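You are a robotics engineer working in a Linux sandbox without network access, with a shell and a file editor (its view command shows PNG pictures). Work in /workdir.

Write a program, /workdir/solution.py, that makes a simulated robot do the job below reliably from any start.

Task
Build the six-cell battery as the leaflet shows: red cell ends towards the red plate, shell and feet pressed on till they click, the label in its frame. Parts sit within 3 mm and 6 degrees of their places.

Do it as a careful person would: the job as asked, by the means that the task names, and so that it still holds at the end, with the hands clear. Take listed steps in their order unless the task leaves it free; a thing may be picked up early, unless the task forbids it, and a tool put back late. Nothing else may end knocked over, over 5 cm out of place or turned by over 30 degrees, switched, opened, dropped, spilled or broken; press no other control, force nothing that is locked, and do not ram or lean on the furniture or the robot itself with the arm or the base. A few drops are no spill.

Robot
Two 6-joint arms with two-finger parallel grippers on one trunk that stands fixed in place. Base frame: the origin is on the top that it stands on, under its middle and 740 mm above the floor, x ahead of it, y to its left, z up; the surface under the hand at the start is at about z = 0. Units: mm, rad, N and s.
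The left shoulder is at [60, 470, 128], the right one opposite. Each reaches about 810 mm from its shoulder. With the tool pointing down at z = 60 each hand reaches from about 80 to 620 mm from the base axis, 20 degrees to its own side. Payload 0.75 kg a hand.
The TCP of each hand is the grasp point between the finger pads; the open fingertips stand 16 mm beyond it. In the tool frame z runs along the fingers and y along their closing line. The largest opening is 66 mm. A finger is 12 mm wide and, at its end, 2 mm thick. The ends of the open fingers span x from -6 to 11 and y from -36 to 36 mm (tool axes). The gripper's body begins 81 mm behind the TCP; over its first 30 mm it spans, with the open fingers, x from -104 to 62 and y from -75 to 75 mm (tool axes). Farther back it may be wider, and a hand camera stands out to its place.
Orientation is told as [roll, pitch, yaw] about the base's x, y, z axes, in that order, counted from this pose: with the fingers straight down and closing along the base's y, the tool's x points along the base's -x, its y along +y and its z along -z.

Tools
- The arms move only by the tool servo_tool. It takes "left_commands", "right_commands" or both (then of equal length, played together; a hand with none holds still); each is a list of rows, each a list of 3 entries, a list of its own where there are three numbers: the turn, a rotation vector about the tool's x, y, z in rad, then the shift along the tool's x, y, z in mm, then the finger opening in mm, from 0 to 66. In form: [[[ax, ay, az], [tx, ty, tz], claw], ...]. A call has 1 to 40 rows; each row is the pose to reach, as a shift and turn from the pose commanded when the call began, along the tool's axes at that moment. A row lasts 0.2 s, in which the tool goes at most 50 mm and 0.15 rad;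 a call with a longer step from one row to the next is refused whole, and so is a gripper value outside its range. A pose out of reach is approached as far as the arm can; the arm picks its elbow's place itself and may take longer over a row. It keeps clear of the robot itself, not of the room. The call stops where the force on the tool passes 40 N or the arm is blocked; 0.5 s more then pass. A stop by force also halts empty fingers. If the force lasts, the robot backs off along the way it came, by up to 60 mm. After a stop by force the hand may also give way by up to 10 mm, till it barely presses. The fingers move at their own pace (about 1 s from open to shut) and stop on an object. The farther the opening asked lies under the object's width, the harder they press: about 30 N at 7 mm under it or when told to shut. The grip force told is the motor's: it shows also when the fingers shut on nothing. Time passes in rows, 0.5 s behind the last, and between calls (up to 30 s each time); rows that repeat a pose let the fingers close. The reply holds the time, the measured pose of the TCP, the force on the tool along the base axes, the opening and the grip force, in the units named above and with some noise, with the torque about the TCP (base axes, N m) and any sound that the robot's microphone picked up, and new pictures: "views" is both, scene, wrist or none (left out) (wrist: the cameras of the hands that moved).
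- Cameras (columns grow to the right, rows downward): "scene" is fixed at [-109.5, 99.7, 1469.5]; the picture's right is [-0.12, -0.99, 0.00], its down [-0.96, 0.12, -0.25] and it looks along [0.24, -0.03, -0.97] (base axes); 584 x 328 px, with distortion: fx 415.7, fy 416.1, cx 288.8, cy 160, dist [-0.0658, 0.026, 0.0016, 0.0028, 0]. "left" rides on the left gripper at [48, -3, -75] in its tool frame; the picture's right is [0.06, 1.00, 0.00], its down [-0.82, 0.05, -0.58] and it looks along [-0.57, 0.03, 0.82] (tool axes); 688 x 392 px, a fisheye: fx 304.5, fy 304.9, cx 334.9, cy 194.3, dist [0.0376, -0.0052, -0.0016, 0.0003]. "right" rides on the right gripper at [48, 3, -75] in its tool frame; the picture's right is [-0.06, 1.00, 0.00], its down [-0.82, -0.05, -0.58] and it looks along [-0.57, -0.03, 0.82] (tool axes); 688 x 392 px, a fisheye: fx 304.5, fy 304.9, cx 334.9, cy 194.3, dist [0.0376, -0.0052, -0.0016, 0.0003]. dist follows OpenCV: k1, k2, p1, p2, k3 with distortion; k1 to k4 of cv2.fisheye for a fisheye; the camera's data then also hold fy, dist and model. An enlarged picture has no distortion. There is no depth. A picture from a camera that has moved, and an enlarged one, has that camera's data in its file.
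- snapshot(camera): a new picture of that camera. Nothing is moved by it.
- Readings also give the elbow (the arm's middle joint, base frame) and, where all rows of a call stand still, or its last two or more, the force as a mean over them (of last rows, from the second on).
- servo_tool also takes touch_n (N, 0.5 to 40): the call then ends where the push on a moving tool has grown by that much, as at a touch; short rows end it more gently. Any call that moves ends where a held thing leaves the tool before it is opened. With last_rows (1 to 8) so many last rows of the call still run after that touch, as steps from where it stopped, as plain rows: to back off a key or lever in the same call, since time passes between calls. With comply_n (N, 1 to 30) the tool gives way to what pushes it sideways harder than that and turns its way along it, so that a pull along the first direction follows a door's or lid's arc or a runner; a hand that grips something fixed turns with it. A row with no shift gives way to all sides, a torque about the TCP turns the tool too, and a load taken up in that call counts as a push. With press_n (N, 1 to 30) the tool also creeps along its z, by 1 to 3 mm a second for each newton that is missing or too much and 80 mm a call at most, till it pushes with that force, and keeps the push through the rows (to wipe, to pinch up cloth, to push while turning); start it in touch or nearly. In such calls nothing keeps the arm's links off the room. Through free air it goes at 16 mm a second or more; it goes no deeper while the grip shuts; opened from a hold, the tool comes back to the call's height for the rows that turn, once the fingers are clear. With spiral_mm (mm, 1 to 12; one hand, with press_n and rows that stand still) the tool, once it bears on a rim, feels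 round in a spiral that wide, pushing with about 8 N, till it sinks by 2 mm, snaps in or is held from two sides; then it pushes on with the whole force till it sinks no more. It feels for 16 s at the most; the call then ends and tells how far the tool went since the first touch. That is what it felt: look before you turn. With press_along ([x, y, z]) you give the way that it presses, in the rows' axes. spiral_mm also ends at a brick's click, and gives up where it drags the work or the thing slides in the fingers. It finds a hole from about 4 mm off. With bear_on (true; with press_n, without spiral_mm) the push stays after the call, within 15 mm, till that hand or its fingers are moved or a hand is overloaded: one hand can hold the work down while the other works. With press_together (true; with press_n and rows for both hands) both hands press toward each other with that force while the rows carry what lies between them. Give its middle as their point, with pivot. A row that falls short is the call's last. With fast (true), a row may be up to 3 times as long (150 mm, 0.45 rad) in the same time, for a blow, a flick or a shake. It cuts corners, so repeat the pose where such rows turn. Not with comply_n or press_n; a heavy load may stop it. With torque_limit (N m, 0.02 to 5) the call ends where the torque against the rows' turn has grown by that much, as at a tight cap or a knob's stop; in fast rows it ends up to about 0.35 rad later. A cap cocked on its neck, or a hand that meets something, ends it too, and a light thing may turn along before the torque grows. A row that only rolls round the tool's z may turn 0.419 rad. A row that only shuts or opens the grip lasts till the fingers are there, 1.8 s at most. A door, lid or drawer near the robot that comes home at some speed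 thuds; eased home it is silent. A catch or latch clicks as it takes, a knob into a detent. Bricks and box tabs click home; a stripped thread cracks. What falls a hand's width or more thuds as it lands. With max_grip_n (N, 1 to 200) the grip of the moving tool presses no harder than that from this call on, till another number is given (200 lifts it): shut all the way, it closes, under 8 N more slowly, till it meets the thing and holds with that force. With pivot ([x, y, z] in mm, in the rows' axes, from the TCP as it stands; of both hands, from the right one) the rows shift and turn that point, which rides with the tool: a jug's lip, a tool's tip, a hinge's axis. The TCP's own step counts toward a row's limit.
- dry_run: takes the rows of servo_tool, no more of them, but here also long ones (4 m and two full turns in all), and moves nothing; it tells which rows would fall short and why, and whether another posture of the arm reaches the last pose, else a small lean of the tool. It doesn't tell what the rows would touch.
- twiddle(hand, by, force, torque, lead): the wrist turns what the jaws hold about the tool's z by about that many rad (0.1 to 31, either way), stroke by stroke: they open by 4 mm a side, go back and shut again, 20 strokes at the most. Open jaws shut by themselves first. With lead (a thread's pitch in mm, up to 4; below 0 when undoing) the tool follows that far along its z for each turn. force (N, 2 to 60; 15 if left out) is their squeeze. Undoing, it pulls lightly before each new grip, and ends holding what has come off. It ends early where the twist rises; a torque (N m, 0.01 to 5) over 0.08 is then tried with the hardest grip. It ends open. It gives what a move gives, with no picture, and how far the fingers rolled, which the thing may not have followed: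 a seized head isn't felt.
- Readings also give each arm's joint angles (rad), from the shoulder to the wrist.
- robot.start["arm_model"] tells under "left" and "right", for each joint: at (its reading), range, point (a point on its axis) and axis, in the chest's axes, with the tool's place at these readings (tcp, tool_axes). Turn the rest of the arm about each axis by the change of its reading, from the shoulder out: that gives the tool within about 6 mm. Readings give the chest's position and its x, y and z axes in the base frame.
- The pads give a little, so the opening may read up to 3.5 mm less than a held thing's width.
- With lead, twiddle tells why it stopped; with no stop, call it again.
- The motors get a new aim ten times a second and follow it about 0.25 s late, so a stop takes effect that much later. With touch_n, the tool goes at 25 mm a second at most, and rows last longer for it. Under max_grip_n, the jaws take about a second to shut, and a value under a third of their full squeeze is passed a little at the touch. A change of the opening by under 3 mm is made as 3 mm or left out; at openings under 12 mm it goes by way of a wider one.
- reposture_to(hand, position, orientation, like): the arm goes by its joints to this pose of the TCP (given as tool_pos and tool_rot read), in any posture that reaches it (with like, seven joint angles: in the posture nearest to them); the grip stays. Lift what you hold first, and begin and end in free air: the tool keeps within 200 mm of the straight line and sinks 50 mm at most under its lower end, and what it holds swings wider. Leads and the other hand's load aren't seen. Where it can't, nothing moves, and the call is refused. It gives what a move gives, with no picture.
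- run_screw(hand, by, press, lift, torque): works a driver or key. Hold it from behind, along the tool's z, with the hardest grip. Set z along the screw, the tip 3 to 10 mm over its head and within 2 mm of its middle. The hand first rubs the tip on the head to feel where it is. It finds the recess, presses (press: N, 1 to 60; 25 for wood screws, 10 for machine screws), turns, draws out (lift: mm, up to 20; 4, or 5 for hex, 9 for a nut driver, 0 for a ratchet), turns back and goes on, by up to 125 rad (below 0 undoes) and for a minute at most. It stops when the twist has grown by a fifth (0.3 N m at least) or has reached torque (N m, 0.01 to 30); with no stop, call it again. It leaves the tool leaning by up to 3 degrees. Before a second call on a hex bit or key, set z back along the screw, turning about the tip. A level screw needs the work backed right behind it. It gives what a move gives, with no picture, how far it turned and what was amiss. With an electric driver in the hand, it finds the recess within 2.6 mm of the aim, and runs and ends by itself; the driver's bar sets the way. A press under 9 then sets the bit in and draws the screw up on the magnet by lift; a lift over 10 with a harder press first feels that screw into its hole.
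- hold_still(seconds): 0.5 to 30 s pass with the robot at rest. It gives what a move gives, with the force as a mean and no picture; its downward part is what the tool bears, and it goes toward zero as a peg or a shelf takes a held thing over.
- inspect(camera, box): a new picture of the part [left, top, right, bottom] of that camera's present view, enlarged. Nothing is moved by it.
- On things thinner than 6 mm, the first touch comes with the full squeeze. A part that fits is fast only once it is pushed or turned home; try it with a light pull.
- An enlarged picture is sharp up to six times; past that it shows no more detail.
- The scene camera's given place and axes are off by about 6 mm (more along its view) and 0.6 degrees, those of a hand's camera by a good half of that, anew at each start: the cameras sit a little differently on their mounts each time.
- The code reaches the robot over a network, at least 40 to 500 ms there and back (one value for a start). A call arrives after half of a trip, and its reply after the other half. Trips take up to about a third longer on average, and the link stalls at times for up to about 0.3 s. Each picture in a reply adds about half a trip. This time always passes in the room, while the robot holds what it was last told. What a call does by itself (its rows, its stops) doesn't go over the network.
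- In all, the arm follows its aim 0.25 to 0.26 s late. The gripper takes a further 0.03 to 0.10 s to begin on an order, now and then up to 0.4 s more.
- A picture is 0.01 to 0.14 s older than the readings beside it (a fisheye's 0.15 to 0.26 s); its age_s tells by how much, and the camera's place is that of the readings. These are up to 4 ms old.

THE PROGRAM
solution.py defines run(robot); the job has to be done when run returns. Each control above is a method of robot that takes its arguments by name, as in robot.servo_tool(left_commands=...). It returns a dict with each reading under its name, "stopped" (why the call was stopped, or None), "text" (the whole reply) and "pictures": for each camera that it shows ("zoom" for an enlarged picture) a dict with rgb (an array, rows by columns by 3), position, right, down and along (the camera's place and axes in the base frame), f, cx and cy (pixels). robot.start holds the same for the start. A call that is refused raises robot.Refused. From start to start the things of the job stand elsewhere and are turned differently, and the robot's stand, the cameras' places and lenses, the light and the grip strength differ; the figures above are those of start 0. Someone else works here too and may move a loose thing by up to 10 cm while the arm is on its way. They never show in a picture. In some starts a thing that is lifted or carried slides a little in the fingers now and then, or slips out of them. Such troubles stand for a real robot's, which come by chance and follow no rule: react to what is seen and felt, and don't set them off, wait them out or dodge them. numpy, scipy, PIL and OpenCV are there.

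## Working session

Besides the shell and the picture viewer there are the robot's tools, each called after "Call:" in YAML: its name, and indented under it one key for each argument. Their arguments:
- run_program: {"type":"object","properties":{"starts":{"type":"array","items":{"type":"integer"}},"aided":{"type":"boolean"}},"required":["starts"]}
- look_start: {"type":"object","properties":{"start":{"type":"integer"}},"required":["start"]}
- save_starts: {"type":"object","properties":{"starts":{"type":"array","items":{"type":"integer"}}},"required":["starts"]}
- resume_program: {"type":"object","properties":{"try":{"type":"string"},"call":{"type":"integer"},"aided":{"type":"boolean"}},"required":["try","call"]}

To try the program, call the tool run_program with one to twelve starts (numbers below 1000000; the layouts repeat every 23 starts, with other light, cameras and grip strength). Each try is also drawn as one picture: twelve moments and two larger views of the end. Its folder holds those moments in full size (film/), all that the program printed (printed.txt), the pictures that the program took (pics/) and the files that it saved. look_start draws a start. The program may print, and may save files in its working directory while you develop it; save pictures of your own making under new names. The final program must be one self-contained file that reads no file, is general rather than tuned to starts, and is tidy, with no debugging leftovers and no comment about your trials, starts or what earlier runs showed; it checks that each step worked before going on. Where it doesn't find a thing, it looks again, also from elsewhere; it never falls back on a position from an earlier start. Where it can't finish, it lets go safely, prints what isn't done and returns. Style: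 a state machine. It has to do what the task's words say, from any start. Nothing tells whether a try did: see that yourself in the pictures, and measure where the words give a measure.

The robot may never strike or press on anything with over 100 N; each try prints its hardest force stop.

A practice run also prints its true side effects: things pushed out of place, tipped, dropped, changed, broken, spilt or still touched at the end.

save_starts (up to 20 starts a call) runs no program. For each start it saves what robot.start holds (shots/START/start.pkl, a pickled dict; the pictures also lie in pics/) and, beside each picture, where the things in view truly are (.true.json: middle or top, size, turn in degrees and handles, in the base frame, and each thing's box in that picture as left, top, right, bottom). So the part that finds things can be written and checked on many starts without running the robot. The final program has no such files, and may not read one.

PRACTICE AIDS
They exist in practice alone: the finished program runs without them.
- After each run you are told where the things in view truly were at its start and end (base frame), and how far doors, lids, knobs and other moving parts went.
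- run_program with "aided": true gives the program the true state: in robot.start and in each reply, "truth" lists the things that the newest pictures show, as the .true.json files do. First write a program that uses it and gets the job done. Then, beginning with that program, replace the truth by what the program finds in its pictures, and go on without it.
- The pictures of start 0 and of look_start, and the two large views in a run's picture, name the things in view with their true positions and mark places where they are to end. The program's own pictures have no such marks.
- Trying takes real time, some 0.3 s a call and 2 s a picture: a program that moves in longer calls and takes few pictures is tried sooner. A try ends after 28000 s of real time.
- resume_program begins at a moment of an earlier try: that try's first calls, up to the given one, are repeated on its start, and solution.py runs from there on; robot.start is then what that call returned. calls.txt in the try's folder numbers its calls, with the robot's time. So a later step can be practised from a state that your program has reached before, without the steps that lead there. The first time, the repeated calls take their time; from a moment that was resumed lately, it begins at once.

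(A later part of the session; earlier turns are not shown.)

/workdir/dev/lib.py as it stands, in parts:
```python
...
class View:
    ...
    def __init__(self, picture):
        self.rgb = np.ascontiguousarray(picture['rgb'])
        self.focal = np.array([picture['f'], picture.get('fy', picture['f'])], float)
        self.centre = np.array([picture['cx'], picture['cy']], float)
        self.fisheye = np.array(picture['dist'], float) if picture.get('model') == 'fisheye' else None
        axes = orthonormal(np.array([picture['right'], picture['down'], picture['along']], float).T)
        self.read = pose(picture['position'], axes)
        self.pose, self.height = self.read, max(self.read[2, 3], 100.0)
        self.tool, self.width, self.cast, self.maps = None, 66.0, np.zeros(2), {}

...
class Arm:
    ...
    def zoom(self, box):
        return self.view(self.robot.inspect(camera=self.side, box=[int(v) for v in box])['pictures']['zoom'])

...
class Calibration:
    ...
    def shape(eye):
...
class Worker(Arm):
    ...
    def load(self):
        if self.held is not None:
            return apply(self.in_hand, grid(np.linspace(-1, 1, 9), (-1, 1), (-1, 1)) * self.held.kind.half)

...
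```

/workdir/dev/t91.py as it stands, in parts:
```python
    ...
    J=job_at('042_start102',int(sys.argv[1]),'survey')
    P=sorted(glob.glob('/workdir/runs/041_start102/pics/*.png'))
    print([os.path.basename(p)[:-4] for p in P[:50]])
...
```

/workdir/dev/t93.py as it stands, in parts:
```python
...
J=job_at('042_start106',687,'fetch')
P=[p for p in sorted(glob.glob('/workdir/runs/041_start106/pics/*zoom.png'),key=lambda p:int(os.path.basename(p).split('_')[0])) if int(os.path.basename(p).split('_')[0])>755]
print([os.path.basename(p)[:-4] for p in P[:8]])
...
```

```bash
cd /workdir && ls runs/046_start122/pics | head -8; head -c 1200 runs/046_start122/calls.txt; echo; cat dev/src/60_job.py
```

```text
000_left.json
000_left.png
000_right.json
000_right.png
000_scene.json
000_scene.png
006_right.json
006_right.png
1 0.9 s reposture_to
2 3.4 s servo_tool
3 4.5 s reposture_to
4 7.3 s servo_tool
5 7.7 s snapshot
6 10.3 s servo_tool
7 10.7 s snapshot
8 14.0 s servo_tool
9 14.4 s snapshot
10 18.1 s servo_tool
11 18.4 s snapshot
12 22.0 s servo_tool
13 22.3 s snapshot
14 25.6 s servo_tool
15 26.0 s snapshot
16 30.3 s servo_tool
17 30.7 s snapshot
18 35.8 s servo_tool
19 36.2 s snapshot
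20 39.5 s servo_tool
21 39.9 s snapshot
22 44.6 s servo_tool
23 46.5 s servo_tool
24 47.8 s hold_still
25 48.2 s inspect
26 50.4 s servo_tool
27 51.7 s hold_still
28 52.1 s inspect
29 55.2 s servo_tool
30 58.9 s servo_tool
31 59.2 s snapshot
32 61.8 s servo_tool
33 62.1 s snapshot
34 65.5 s servo_tool
35 65.8 s snapshot
36 69.6 s servo_tool
37 70.0 s snapshot
38 73.5 s servo_tool
39 73.9 s snapshot
40 77.0 s servo_tool
41 77.4 s snapshot
42 81.5 s servo_tool
43 81.9 s snapshot
44 87.1 s servo_tool
45 87.5 s snapshot
46 90.9 s servo_tool
47 91.2 s snapshot
48 96.0 s servo_tool
49 97.8 s servo_tool
50 99.2 s hold_still
51 99.5 s inspect
52 101.7 s servo_tool
53 103.1 s hold_still
54 103.4 s inspect
55 107.4 s servo_tool
56 107.7 s snapshot
57 110.4 s servo_tool
58 110.8 s snapshot
59 113.7 s servo_tool
60 114.0 s snap
# --------------------------------------------------------------------------- the job

# Views of the jig, for the right arm: distance, yaw, pitch, roll, and how far towards the arm's own side.
HIGH_VIEWS = ((260, 0, 0.3, -0.2, 40), (200, 0, 0, 0.1, 0), (190, 0.9, 0.2, 0, 30), (250, 1.57, -0.1, 0, 30),
              (200, 1.57, 0.3, 0, 30), (300, 0.6, 0, 0.3, 0), (190, -0.7, 0.1, 0.3, 30), (240, -1.2, 0.35, 0, 60))
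LOW_VIEWS = ((140, -1.57, 0, 0, 0), (140, -1.57, 0, 0, 60), (135, 0, 0, 0, 30), (140, 1.57, 0, 0, -30),
             (140, 1.57, 0, 0, 40), (135, 2.9, 0, 0, 30))
# Places of the left hand, and its pitch, from which it sees its half of the bench.
SURVEY = (((330, 470, 270), 0.3), ((410, 380, 290), -0.05), ((380, 150, 270), -0.1), ((260, 170, 260), 0.3),
          ((160, 190, 270), 0.45))
SEARCH = [np.array([x, y, 0.0]) for xs in ((390, 170), (530,)) for y in (300, 500, 100, -100, -300, -500) for x in xs]
KINDS = (BLACK_PLATE, RED_PLATE, BOARD, CONNECTOR, CELL, SHELL, FOOT)
PATIENCE = 60  # states without a part fitted, after which the job is given up


class Job:
    """The state machine. Each state is a method that returns the next state; one that goes wrong is followed by recover."""

    def __init__(self, robot):
        self.robot, self.bench = robot, Bench()
        self.arms = [Worker(robot, side, self.bench) for side in ('left', 'right')]
        self.arms[0].fellow, self.arms[1].fellow = self.arms[::-1]
        self.calibration = Calibration(self.arms)
        self.seat, self.part, self.arm, self.grasp, self.goal, self.laying = None, None, None, None, None, None
        self.doubted, self.unsearched, self.missing, self.dropped, self.failed, self.effort = [], [], None, False, None, 0

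    def run(self, state):
        while state != self.finish and self.effort < PATIENCE:
            self.effort += 1
            following = self.attempt(state)
            if following is None and state != self.recover:
                self.failed, self.effort = state.__name__, self.effort + 1
            state = following or self.recover
        self.finish()

    def attempt(self, step):
        """The result of a step, or None if it went wrong."""
        try:
            return step()
        except (Trouble, self.robot.Refused, np.linalg.LinAlgError) as trouble:
            print('Trouble:', trouble)

    def use(self, arm):
        arm.fellow.park()
        self.arm = arm
        return arm

    def use_nearest(self):
        return self.use(min(self.arms, key=lambda arm: np.linalg.norm(arm.chain.shoulder - self.goal[:3, 3])))

    def use_to_press(self, spot, yaws=ACROSS + ALONG):
        return self.use(self.arm if self.arm.pressing(spot, yaws)[0] < np.inf else self.arm.fellow)

    # ---- getting to know the place

    def view_jig(self, arm, views, lowest):
        for distance, yaw, pitch, roll, aside in views:
            for extra in (0, 30, 60, 90):
                point = self.calibration.jig[:3, 3] + (0, arm.sign * (aside + extra), FLOOR)
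                tool = sighting(point, distance, -arm.sign * yaw, pitch, -arm.sign * roll)
                if tool[2, 3] > lowest and arm.can_go(tool):
                    arm.travel(tool)
                    self.calibration.add(arm.look())
                    break

    def find_jig(self):
        """Each arm finds the jig's marks, views them from all round, and then looks at its own fingers."""
        for arm in self.arms[::-1]:
            self.use(arm)
            for x, y in ((280, 120), (280, 20), (280, 220), (360, 100), (220, 100)):
                arm.travel(tool_pose((x, arm.sign * y, 190), 0, 0.2))
                if self.calibration.add(arm.look()):
                    break
            else:
                raise Trouble('the jig is not found')
            self.view_jig(arm, HIGH_VIEWS, 100)
            arm.travel(tool_pose((250, arm.sign * 280, 150), 0, 0.3))
            for opening in (22, 66):
                arm.grip(opening)
                self.robot.hold_still(seconds=0.5)
                self.calibration.add_fingers(arm.zoom((215, 75, 455, 235)))
        self.calibration.solve()
        self.bench.jig = self.calibration.jig
        return self.survey

    def survey(self):
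        """Looks over the whole bench, and notes the parts; if the leaflet or the dispenser is missing, from more places."""
        views = []
        for back, turn in ((0, 0.0), (30, 0.5), (30, -0.5)):
            for arm in self.arms:
                self.use(arm)
                for (x, y, z), pitch in SURVEY[::-1]:
                    tool = tool_pose((x - back, arm.sign * y, z), turn, pitch)
                    if not turn or arm.can_go(tool):
                        arm.travel(tool)
                        views.append(arm.look())
                        self.bench.note_bare(views[-1])
            self.bench.find_edges()
            self.bench.find_leaflet(views)
            self.note_label(views)
            if {'leaflet', 'dispenser'} <= set(self.bench.fixtures):
                break
        for label in self.bench.loose(LABEL):
            self.note_label(self.look_over(label.place))
        for kind, view in product(KINDS, views):
            self.note_all(view, kind)
        for view in views[::-1]:
            if not any(part.score > SHELL.sure for part in self.bench.loose(SHELL)):
                self.note_all(view, SHELL, leaning=True)
        return self.refine

    def look_over(self, place, margin=125):
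        """Pictures of the bench round a place, from two sides."""
        arm, spot = self.use(self.arms[int(place[1] < 0)]), place[None] * (1, 1, 0)
        return [arm.zoom_on(spot, margin) for turns in ((0, 0.5, -0.5, 1.0, -1.0), (1.3, -1.3, 2.0, -2.0))
                if arm.face(spot, 300, 0, turns, slant=0.15)]

    def note_label(self, views):
        """Notes the label, and the dispenser under it."""
        fits = []
        for view in views:
            fits += find(view, LABEL, lambda place: self.bench.top.clearance(place) < 0, DISPENSER_TOP)
            view.maps.clear()
        best = max(fits, key=lambda fit: fit.score, default=None)
        if best is not None and best.score > LABEL.sure:
            self.bench.forget(self.bench.loose(LABEL))
            self.bench.note(LABEL, best)
            self.bench.note_dispenser(best.pose)

    def doubts(self, kind, place):
        """How often a part of that kind was sought there in vain."""
        return sum(other is kind and np.linalg.norm(where - place) < 15 for other, where in self.doubted)

    def note_all(self, view, kind, leaning=False):
        """Notes the loose parts of a kind that a picture shows on the bench; after a drop, also those on the jig."""
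        def wanted(places):
            return self.bench.may_lie(kind, places, view.pose[:3, 3]) & (self.dropped | ~self.bench.in_jig(places))
        level = find(view, kind, lambda place: wanted(place) and not self.bench.in_jig(place))
        others = find_leaning(view, kind, wanted) if leaning else []
        if self.dropped:
            others += find(view, kind, self.bench.in_jig, 22.0)
            others += [Fit(kind.shape, [view], self.bench.goal(seat), spread_of(kind, 2.0)).run()
                       for seat in self.bench.open_seats(kind)]
        view.maps.clear()
        for fit in level + others:
            place = fit.pose[:3, 3]
            lenience = 0.15 if fit in level and not self.bench.in_jig(place) else 0.0
            if wanted(place) and fit.score > kind.sure + (0.1 * self.doubts(kind, place) or -lenience):
                self.bench.note(kind, fit)

    def refine(self):
        """Views the marks from the height at which the hands will work."""
        for arm in self.arms[::-1]:
            self.view_jig(self.use(arm), LOW_VIEWS, 50)
        self.calibration.solve()
        self.bench.jig = self.calibration.jig
        return self.choose

    # ---- what to do next

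    def choose(self):
        """The next seat of the leaflet, and for it a part that lies on the jig, else the one farthest to the same side."""
        self.seat = next((seat for seat in self.bench.seats if seat.part is None), None)
        if self.seat is None:
            return self.finish
        seats = self.bench.open_seats(self.seat.kind)
        parts = sorted(self.bench.loose(self.seat.kind), key=lambda part: -part.score)[:len(seats)]
        if not parts or self.missing is not None:
            return self.search
        parts = [part for part in parts if part.score > part.kind.sure] or parts[:1]
        parts = [part for part in parts if self.bench.in_jig(part.place)] or parts
        side = np.sign(self.seat.pose[0, 3] - np.mean([seat.pose[0, 3] for seat in seats]))
        if self.part not in parts:
            self.part = max(parts, key=lambda part: -side * part.place[1])
        return self.take_label if self.part.kind is LABEL else self.fetch

    def search(self):
        """Looks for a missing part: where it was last, beside its fellows, and then all over the bench."""
        kind = self.seat.kind
        fellows = [part.place for part in self.bench.parts if kind in PLATES and part.kind in PLATES and part.seat is None]
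        self.unsearched = ([] if self.missing is None else [self.missing]) + (self.unsearched or fellows + SEARCH)
        self.missing = None
        while self.unsearched:
            place = self.unsearched.pop(0)
            if kind is LABEL:
                self.note_label(self.look_over(place))
            else:
                for view in self.look_over(place, max(125, 1.6 * kind.half[0])):
                    self.note_all(view, kind, leaning=True)
            if any(part.score > kind.sure for part in self.bench.loose(kind)):
                return self.choose
        if self.bench.loose(kind):
            return self.choose
        self.doubted, self.dropped = [], True
        raise Trouble('no %s is found' % kind.name)

    # ---- moving one part

    def plan(self, planner, arms):
        plan = planner.best(self.part.pose, arms)
        if plan is NO_PLAN:
            self.doubt()
            raise Trouble('the %s is out of reach' % self.part.kind.name)
        self.grasp = self.part.pose @ plan.turn @ plan.hold
        return plan

    def doubt(self):
        self.bench.forget([self.part])
        self.doubted.append((self.part.kind, self.part.place))
        self.dropped |= self.bench.in_jig(self.part.place)
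        if self.part.score > self.part.kind.sure:
            self.missing = self.part.place

    def fetch(self):
        """Measures the part from two sides, takes it and lifts it."""
        part, kind = self.part, self.part.kind
        plan = self.plan(Planner(self.bench, self.arms, part, self.seat), self.arms)
        arm = self.use(plan.arm)
        views = [arm.side_view(kind, part.pose, self.grasp, self.doubts(kind, part.place) + len(part.failures))]
        fit = locate(views[0], kind, part.pose)
        if fit.score < kind.sure or self.bench.is_fitted(kind, fit.pose[:3, 3], views[0].pose[:3, 3]):
            self.doubt()
            return self.choose
        part.pose, part.score = fit.pose, fit.score
        self.bench.forget([other for other in self.bench.overlapping(kind, part.pose) if other is not part])
        plan = self.plan(Planner(self.bench, self.arms, part, self.seat), [arm])
        hover = shifted(self.grasp, UP * HOVER)
        arm.open_for(hover)
        arm.travel(hover)
        views.append(arm.picture_of(kind, part.pose))
        fit = Fit(kind.shape, views, part.pose, spread_of(kind, 1.5)).run()
        if min(rating(kind.shape, view, fit.pose) for view in views) < kind.sure - 0.22:
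            raise Trouble('the %s is not where it was' % kind.name)
        part.pose, self.goal = fit.pose, self.bench.seated(self.seat, fit.pose)
        if self.goal is not None and kind not in (SHELL, FOOT):
            return self.accept if self.seat.pressed else self.press if kind is CELL else self.feel
        self.goal = plan.goal
        arm.take(part, part.pose @ plan.turn, plan.hold)
        arm.rise(HOVER + 6)
        return self.hand_over if part.toppled else self.relay if plan.goal is None else self.insert

    def relay(self):
        """Stands the part on a bare spot from where it can be taken to its seat."""
        frame = Planner(self.bench, self.arms, self.part, self.seat).resting_place(self.arm, inverse(self.arm.in_hand))
        if frame is None:
            raise Trouble('there is no room to put the %s down' % self.part.kind.name)
        self.arm.set_down(frame)
        return self.choose

    def hand_over(self):
        """Passes a toppled part to the other hand, which takes it by its faces."""
        giver, taker, part, kind = self.arm, self.arm.fellow, self.part, self.part.kind
        giver.travel(giver.tool_for(self.goal))
        giver.measure_load()
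        frame = giver.pose @ giver.in_hand
        along = -np.sign(inverse(giver.in_hand)[0, 3]) * handing_place(kind)
        hold = min((holding(along, kind.tips, yaw) for yaw in (0, np.pi)), key=lambda hold: taker.cost(frame @ hold, 20, []))
        taker.grip(40)
        taker.move(frame @ hold @ pose((0, 0, -90)))
        taker.move(frame @ hold @ pose((0, 0, -HOVER)), 12.0)
        views = [taker.picture_of(kind, frame), giver.picture_of(kind, frame)]
        part.pose = Fit(kind.shape, views, frame, spread_of(kind, 1.5)).run().pose
        taker.take(part, part.pose, hold)
        giver.let_go(14.0)
        giver.back_off(70)
        self.use(taker)
        planner = Planner(self.bench, self.arms, part, self.seat)
        cost, self.goal = planner.putting(taker, hold)
        return self.insert if cost < planner.least + RELAY else self.relay

    def insert(self):
        """Brings the held part over its seat, lowers it in and lets go."""
        arm, kind = self.arm, self.part.kind
        arm.sounds, arm.fellow.sounds, self.seat.pressed = '', '', False
        arm.travel(shifted(arm.tool_for(self.goal), UP * (kind.entry + 8)))
        (arm.tuck_in if kind is CELL else arm.slot_in)(self.goal)
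        arm.let_go(4.0 if kind is CELL else 6.0)
        arm.rise(HOVER)
        return self.check

    def check(self):
        """Looks from two sides whether the part lies in its seat; if it lies askew, it is taken anew."""
        arm, part, kind = self.arm, self.part, self.part.kind
        arm.open_for(arm.pose)
        views = [arm.picture_of(kind, self.goal), arm.side_view(kind, self.goal, arm.pose)]
        fit = Fit(kind.shape, views, self.goal, spread_of(kind, 2.0)).run()
        part.pose, error = fit.pose, inverse(self.goal) @ fit.pose
        if fit.score < kind.sure - 0.15 or (kind is CELL and fit.colours < 0.7):
            if kind in PLATES + (BOARD, CONNECTOR):
                return self.feel
            self.doubt()
            raise Trouble('the %s is not seen in its seat' % kind.name)
        tilt = abs(error[2, 0]) * kind.half[0]
        if np.abs(error[:2, 3]).max() > 2.6 or error[2, 3] + tilt > kind.release + kind.play + 3:
            raise Trouble('the %s lies askew' % kind.name)
        return self.click if kind in (SHELL, FOOT) else self.press

    def feel(self):
        """Feels for the top of a part that is hard to see in its seat."""
        kind = self.part.kind
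        spot = self.goal @ pose(UP * (kind.half[2] - 4.5))
        self.use_to_press(spot).grip(0)
        if self.arm.press(spot, 0) < 2:
            self.doubt()
            raise Trouble('the %s is not in its seat' % kind.name)
        return self.press

    def press(self):
        """Presses the part down: a cell with a finger on either side of its crest, the tight connector also on its ends."""
        kind = self.part.kind
        opening, lower, yaws = (12, 2.0, ALONG) if kind is CELL else (0, 0.0, ACROSS + ALONG)
        top = self.goal @ pose(UP * (kind.half[2] - lower))
        self.use_to_press(top, yaws).grip(opening)
        heights = [self.arm.press(top, kind.force, lambda height: height < 0.7, yaws)]
        if kind is CONNECTOR:
            heights = [self.arm.press(top @ pose((along, 0, -1)), 20.0) - 1 for along in (-12, 12)]
        self.seat.pressed = True
        if max(heights) > 2.0:
            raise Trouble('the %s does not go home' % kind.name)
        return self.accept

    def click(self):
        """Presses the shell or a foot on until it is heard to click."""
        kind = self.part.kind
        for along in (0, -65, 65) if kind is SHELL else (0, 0):
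            if not self.has_clicked():
                self.use_nearest().grip(0)
                self.arm.press(self.goal @ pose((along, 0, kind.half[2] - 1)), kind.force, lambda height: self.has_clicked())
        if not self.has_clicked():
            raise Trouble('the %s does not click' % kind.name)
        return self.accept

    def has_clicked(self):
        return any('snap' in arm.sounds for arm in self.arms)

    def accept(self):
        self.part.seat, self.seat.part, self.part.pose = self.seat, self.part, self.goal
        self.unsearched, self.dropped, self.effort = [], False, 0
        return self.choose

    # ---- the label

    def take_label(self):
        """Pinches the label's overhanging end and peels the label off the dispenser."""
        part = self.part
        plan = label_plan(self.bench, self.arms, part, self.seat)
        if plan is NO_PLAN:
            raise Trouble('the label is out of reach')
        arm, self.grasp, self.goal = self.use(plan.arm), part.pose @ bent(TAKING) @ plan.hold, plan.goal
        if not arm.face(part.place[None], 170, 0, (0, 0.5, -0.5, 1.0, -1.0)):
            raise Trouble('the dispenser is out of sight')
        fit = locate(arm.picture_of(LABEL, part.pose, 25.0), LABEL, part.pose)
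        if fit.score < LABEL.sure:
            self.doubt()
            return self.choose
        self.bench.note_dispenser(fit.pose)
        arm.grip(32)
        arm.travel(fit.pose @ bent(TAKING) @ plan.hold @ pose((0, 0, -35)))
        fit = Fit(LABEL.shape, [arm.picture_of(LABEL, fit.pose)], fit.pose, (2, 2, 2, 0.01, 0.01, 0.02)).run()
        if fit.score < LABEL.sure:
            raise Trouble('the label is not where it was')
        part.pose, tool = fit.pose, fit.pose @ bent(TAKING) @ plan.hold
        arm.settle(tool @ pose((0, 0, -20)), across=1.0, height=1.0, turn=0.02)
        arm.move(tool, 4.0)
        arm.settle(tool, across=0.8, height=0.8, turn=0.015, tries=4)
        arm.grip(0)
        for shift in PEEL:
            arm.move(shifted(tool, part.pose[:3, :3] @ shift), 4.0, free=False)
        if rating(LABEL.shape, arm.picture_of(LABEL, part.pose), part.pose) > LABEL.sure:
            raise Trouble('the label has stayed on the dispenser')
        arm.held, arm.in_hand = part, inverse(plan.hold)
        del self.bench.fixtures['overhang']
        return self.bring_label

    def bring_label(self):
        """Hangs the label over its frame, and checks how it is held."""
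        self.laying = Laying(self.arm, self.goal)
        self.laying.approach()
        for height in (15, 8):
            self.arm.move(self.laying.tool(0, UP * height), 8.0)
            if not self.laying.measure_hold():
                self.arm.held = None
                self.doubt()
                raise Trouble('the label is not in the hand')
        return self.lay_label

    def lay_label(self):
        """Lays the label from its free end on; if it lies off its place, it is peeled up and laid again."""
        for allowed in (1.3, 1.5, 1.8, 2.1, 2.4):
            self.laying.line_up()
            if self.laying.roll_down() < allowed:
                self.laying.release()
                return self.smooth_label
            self.laying.go_through((0.9, 0.6, 0.3, 0))
        raise Trouble('the label does not lie in its frame')

    def smooth_label(self):
        """Checks that the label lies in its frame, and presses it on from end to end."""
        self.laying.watch()
        views = [self.laying.framed_picture()]
        fit = Fit(flap_shape(2), views, self.laying.goal @ FREE_END, (2.5, 2.5, 0.3, 0.003, 0.003, 0.04)).run()
        error = inverse(self.laying.goal) @ fit.pose @ inverse(FREE_END)
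        if fit.score < LABEL.sure - 0.1:
            self.laying.arm.held = self.part
            self.laying.arm.grip(0)
            raise Trouble('the label has not stayed on the shell')
        if np.linalg.norm(error[:2, 3]) > 3 or abs(yaw_of(error)) > 0.1:
            print('The label sticks beside its place')
            return self.finish
        arm = self.use_nearest()
        arm.grip(0)
        for along in (34, 11, -11, -34):
            arm.press(self.goal @ pose((along, 0, -1)), 8.0)
        return self.accept

    # ---- mishaps, and the end

    def recover(self):
        """Gets the hands clear after a mishap and decides how to go on."""
        for arm in self.arms:
            if arm.held is not None and arm.held.kind is not LABEL and not arm.grips(arm.held.kind, inverse(arm.in_hand)):
                self.bench.forget([arm.held])
                arm.held, self.missing, self.dropped = None, arm.pose[:3, 3], True
        for arm in sorted(self.arms, key=lambda arm: arm.held is not None):
            self.attempt(arm.get_clear)
        if self.seat is None:
            return getattr(self, self.failed)
        if self.failed in ('fetch', 'take_label') and self.grasp is not None:
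            self.part.failures.append((self.arm, self.grasp))
        if self.failed == 'insert' and self.missing is None:
            self.missing, self.dropped = self.goal[:3, 3], True
        self.arm = next((arm for arm in self.arms if arm.held is not None), self.arm)
        if self.arm.held is None:
            return self.smooth_label if self.failed in ('lay_label', 'smooth_label') else self.choose
        if self.part.kind is LABEL:
            return self.bring_label
        return self.hand_over if abs(self.arm.in_hand[2, 2]) < 0.5 else self.relay

    def finish(self):
        """Puts down what is still held, takes the hands clear and tells what is left undone."""
        for arm in self.arms:
            if arm.held is not None and arm.held.kind is not LABEL:
                self.arm = arm
                self.attempt(self.relay)
            if arm.held is not None:
                self.attempt(arm.unload)
        for arm in self.arms:
            self.attempt(arm.get_clear)
            self.attempt(arm.park)
        undone = [seat for seat in self.bench.seats if seat.part is None]
        for seat in undone:
            print('Not done: the %s of step %d' % (seat.kind.name, seat.step))
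        if not undone:
            print('The battery is built')


def run(robot):
    job = Job(robot)
    job.run(job.find_jig)
```

```bash
cd /workdir && cat > dev/open_check.py <<'EOF'
# open_check.py RUN [starts]: per try, the last wide picture of the open battery and the last picture of the label
import sys,glob,json,os,numpy as np,cv2
run=sys.argv[1]
Y0={**{k:-100 for k in (0,1,5,6,9,14,18,19,21,22)},**{k:-50 for k in (3,4,8)},**{k:0 for k in (2,7,10,12,15,17)},**{k:100 for k in (11,13,16,20)}}
def proj(c,P):
    R=np.array([c['right'],c['down'],c['along']]); q=(P-np.array(c['position']))@R.T
    f=c.get('f',c.get('fx')); fy=c.get('fy',f)
    if c.get('model')=='fisheye':
        r=np.hypot(q[:,0],q[:,1]); th=np.arctan2(r,q[:,2]); d=c['dist']
        td=th*(1+d[0]*th**2+d[1]*th**4+d[2]*th**6+d[3]*th**8); s=td/np.maximum(r,1e-9)
        return np.c_[c['cx']+f*q[:,0]*s,c['cy']+fy*q[:,1]*s]
    return np.c_[c['cx']+f*q[:,0]/q[:,2],c['cy']+fy*q[:,1]/q[:,2]]
rows=[]
for d in sorted(glob.glob(f'/workdir/runs/{run}_start*')):
    n=int(d.split('start')[-1])
    if sys.argv[2:] and str(n) not in sys.argv[2:]: continue
    y0=Y0[n%23]; res=[]
    xs,ys=np.meshgrid(np.linspace(335,215,240),np.linspace(y0+150,y0-150,600),indexing='ij')
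    P=np.c_[xs.ravel(),ys.ravel(),np.full(xs.size,24.)]
    for p in sorted(glob.glob(d+'/pics/*.png'),key=lambda p:int(os.path.basename(p).split('_')[0])):
        if 'scene' in p: continue
        try: c=json.load(open(p[:-4]+'.json'))
        except Exception: continue
        im=cv2.imread(p); uv=proj(c,P).astype(np.float32).reshape(240,600,2)
        top=cv2.remap(im,uv[...,0],uv[...,1],cv2.INTER_LINEAR)
        h=cv2.cvtColor(top,cv2.COLOR_BGR2HSV)
        teal=((h[...,0]>82)&(h[...,0]<100)&(h[...,1]>90)&(h[...,2]>70))
        res.append((teal.sum(),p,top))
    best=sorted(res,key=lambda r:-r[0])[:2]
    for t,p,top in best: cv2.putText(top,f'{n} {os.path.basename(p)}',(4,16),0,0.55,(0,255,255),2)
    rows.append(np.hstack([b[2] for b in best]))
cv2.imwrite('/tmp/open.png',np.vstack(rows))
EOF
cat runs/046_start122/pics/006_right.json; ls runs/046_start122/pics | tail -30 | tr '\n' ' '; python3 dev/open_check.py 046
```

```text
{"position": [250.9, -115.5, 269.7], "right": [0.0595, 0.9981, -0.016], "down": [0.9152, -0.0481, 0.4001], "along": [0.3985, -0.0384, -0.9163], "f": 304.5, "cx": 334.9, "cy": 194.3, "fy": 304.9, "dist": [0.0376, -0.0052, -0.0016, 0.0003], "model": "fisheye", "age_s": 0.216}862_zoom.json 862_zoom.png 865_zoom.json 865_zoom.png 873_zoom.json 873_zoom.png 888_zoom.json 888_zoom.png 891_zoom.json 891_zoom.png 912_zoom.json 912_zoom.png 916_zoom.json 916_zoom.png 927_zoom.json 927_zoom.png 933_zoom.json 933_zoom.png 935_zoom.json 935_zoom.png 937_zoom.json 937_zoom.png 944_zoom.json 944_zoom.png 946_zoom.json 946_zoom.png 956_zoom.json 956_zoom.png 975_zoom.json 975_zoom.png 
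```

View /tmp/open.png

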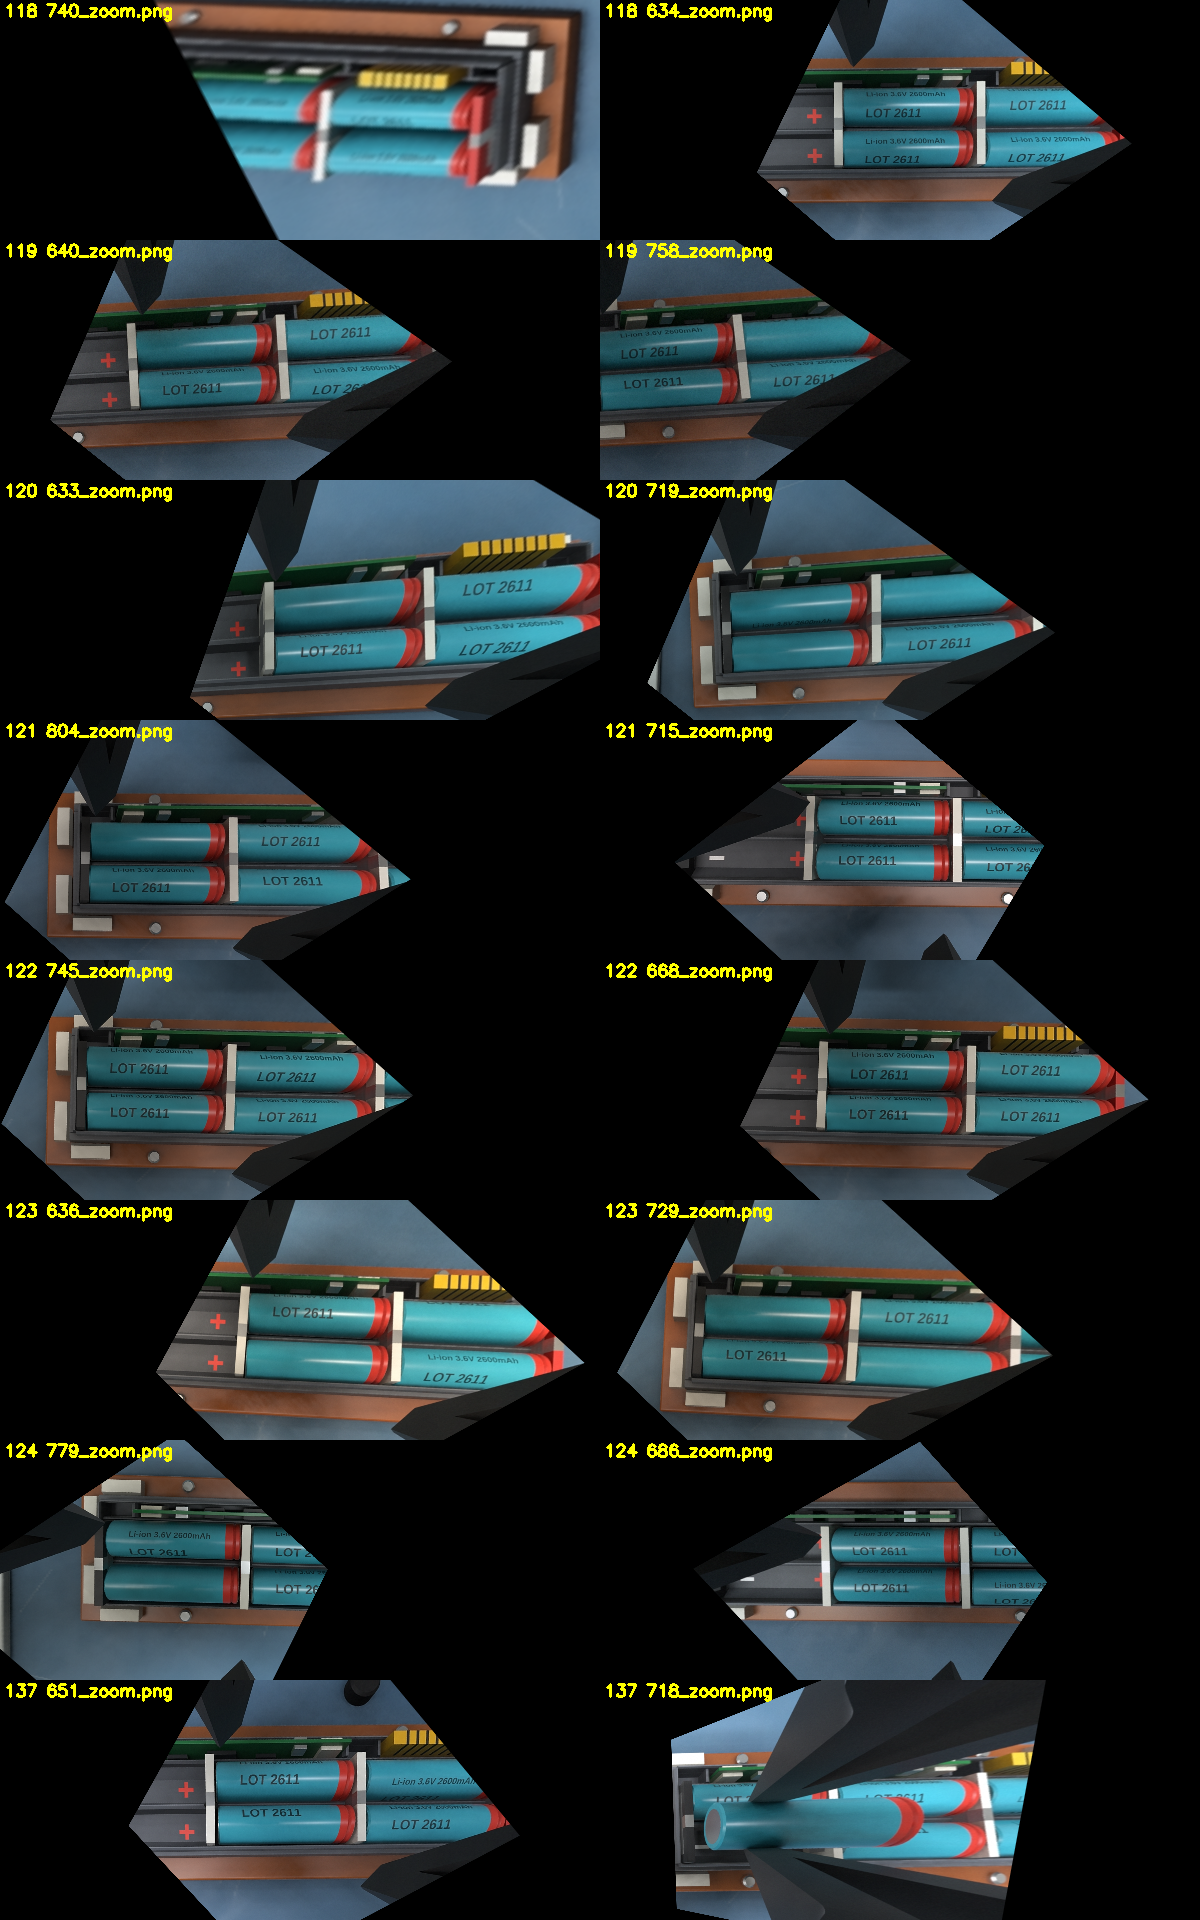

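```bash
cd /workdir && for n in 118 119 123; do echo == $n; cat runs/046_start$n/printed.txt | head; grep -v -E '^[0-9]+ [0-9.]+ s [a-z_]+$' runs/046_start$n/calls.txt | head -5; done; python3 - <<'EOF'
import cv2,glob,os,numpy as np
ims=[]
for d in sorted(glob.glob('/workdir/runs/046_start*')):
    ps=sorted([p for p in glob.glob(d+'/pics/*zoom.png')],key=lambda p:int(os.path.basename(p).split('_')[0]))
    im=cv2.resize(cv2.imread(ps[-1]),(340,340)); cv2.putText(im,d.split('start')[-1]+' '+os.path.basename(ps[-1]),(4,16),0,0.55,(0,255,255),2)
    f=cv2.imread(sorted(glob.glob(d+'/film/*'))[-1]); f=cv2.resize(f,(340,int(340*f.shape[0]/f.shape[1])))
    ims.append(np.vstack([im,f]))
cv2.imwrite('/tmp/end.png',np.vstack([np.hstack(ims[:4]),np.hstack(ims[4:])]))
EOF
```

```text
== 118
Trouble: the cell is not where it was
The battery is built
== 119
Trouble: stopped in row 6 (left hand): the held thing left the tool; the commanded pose is now the measured one
The battery is built
== 123
Trouble: the fingers missed the foot
The battery is built
```

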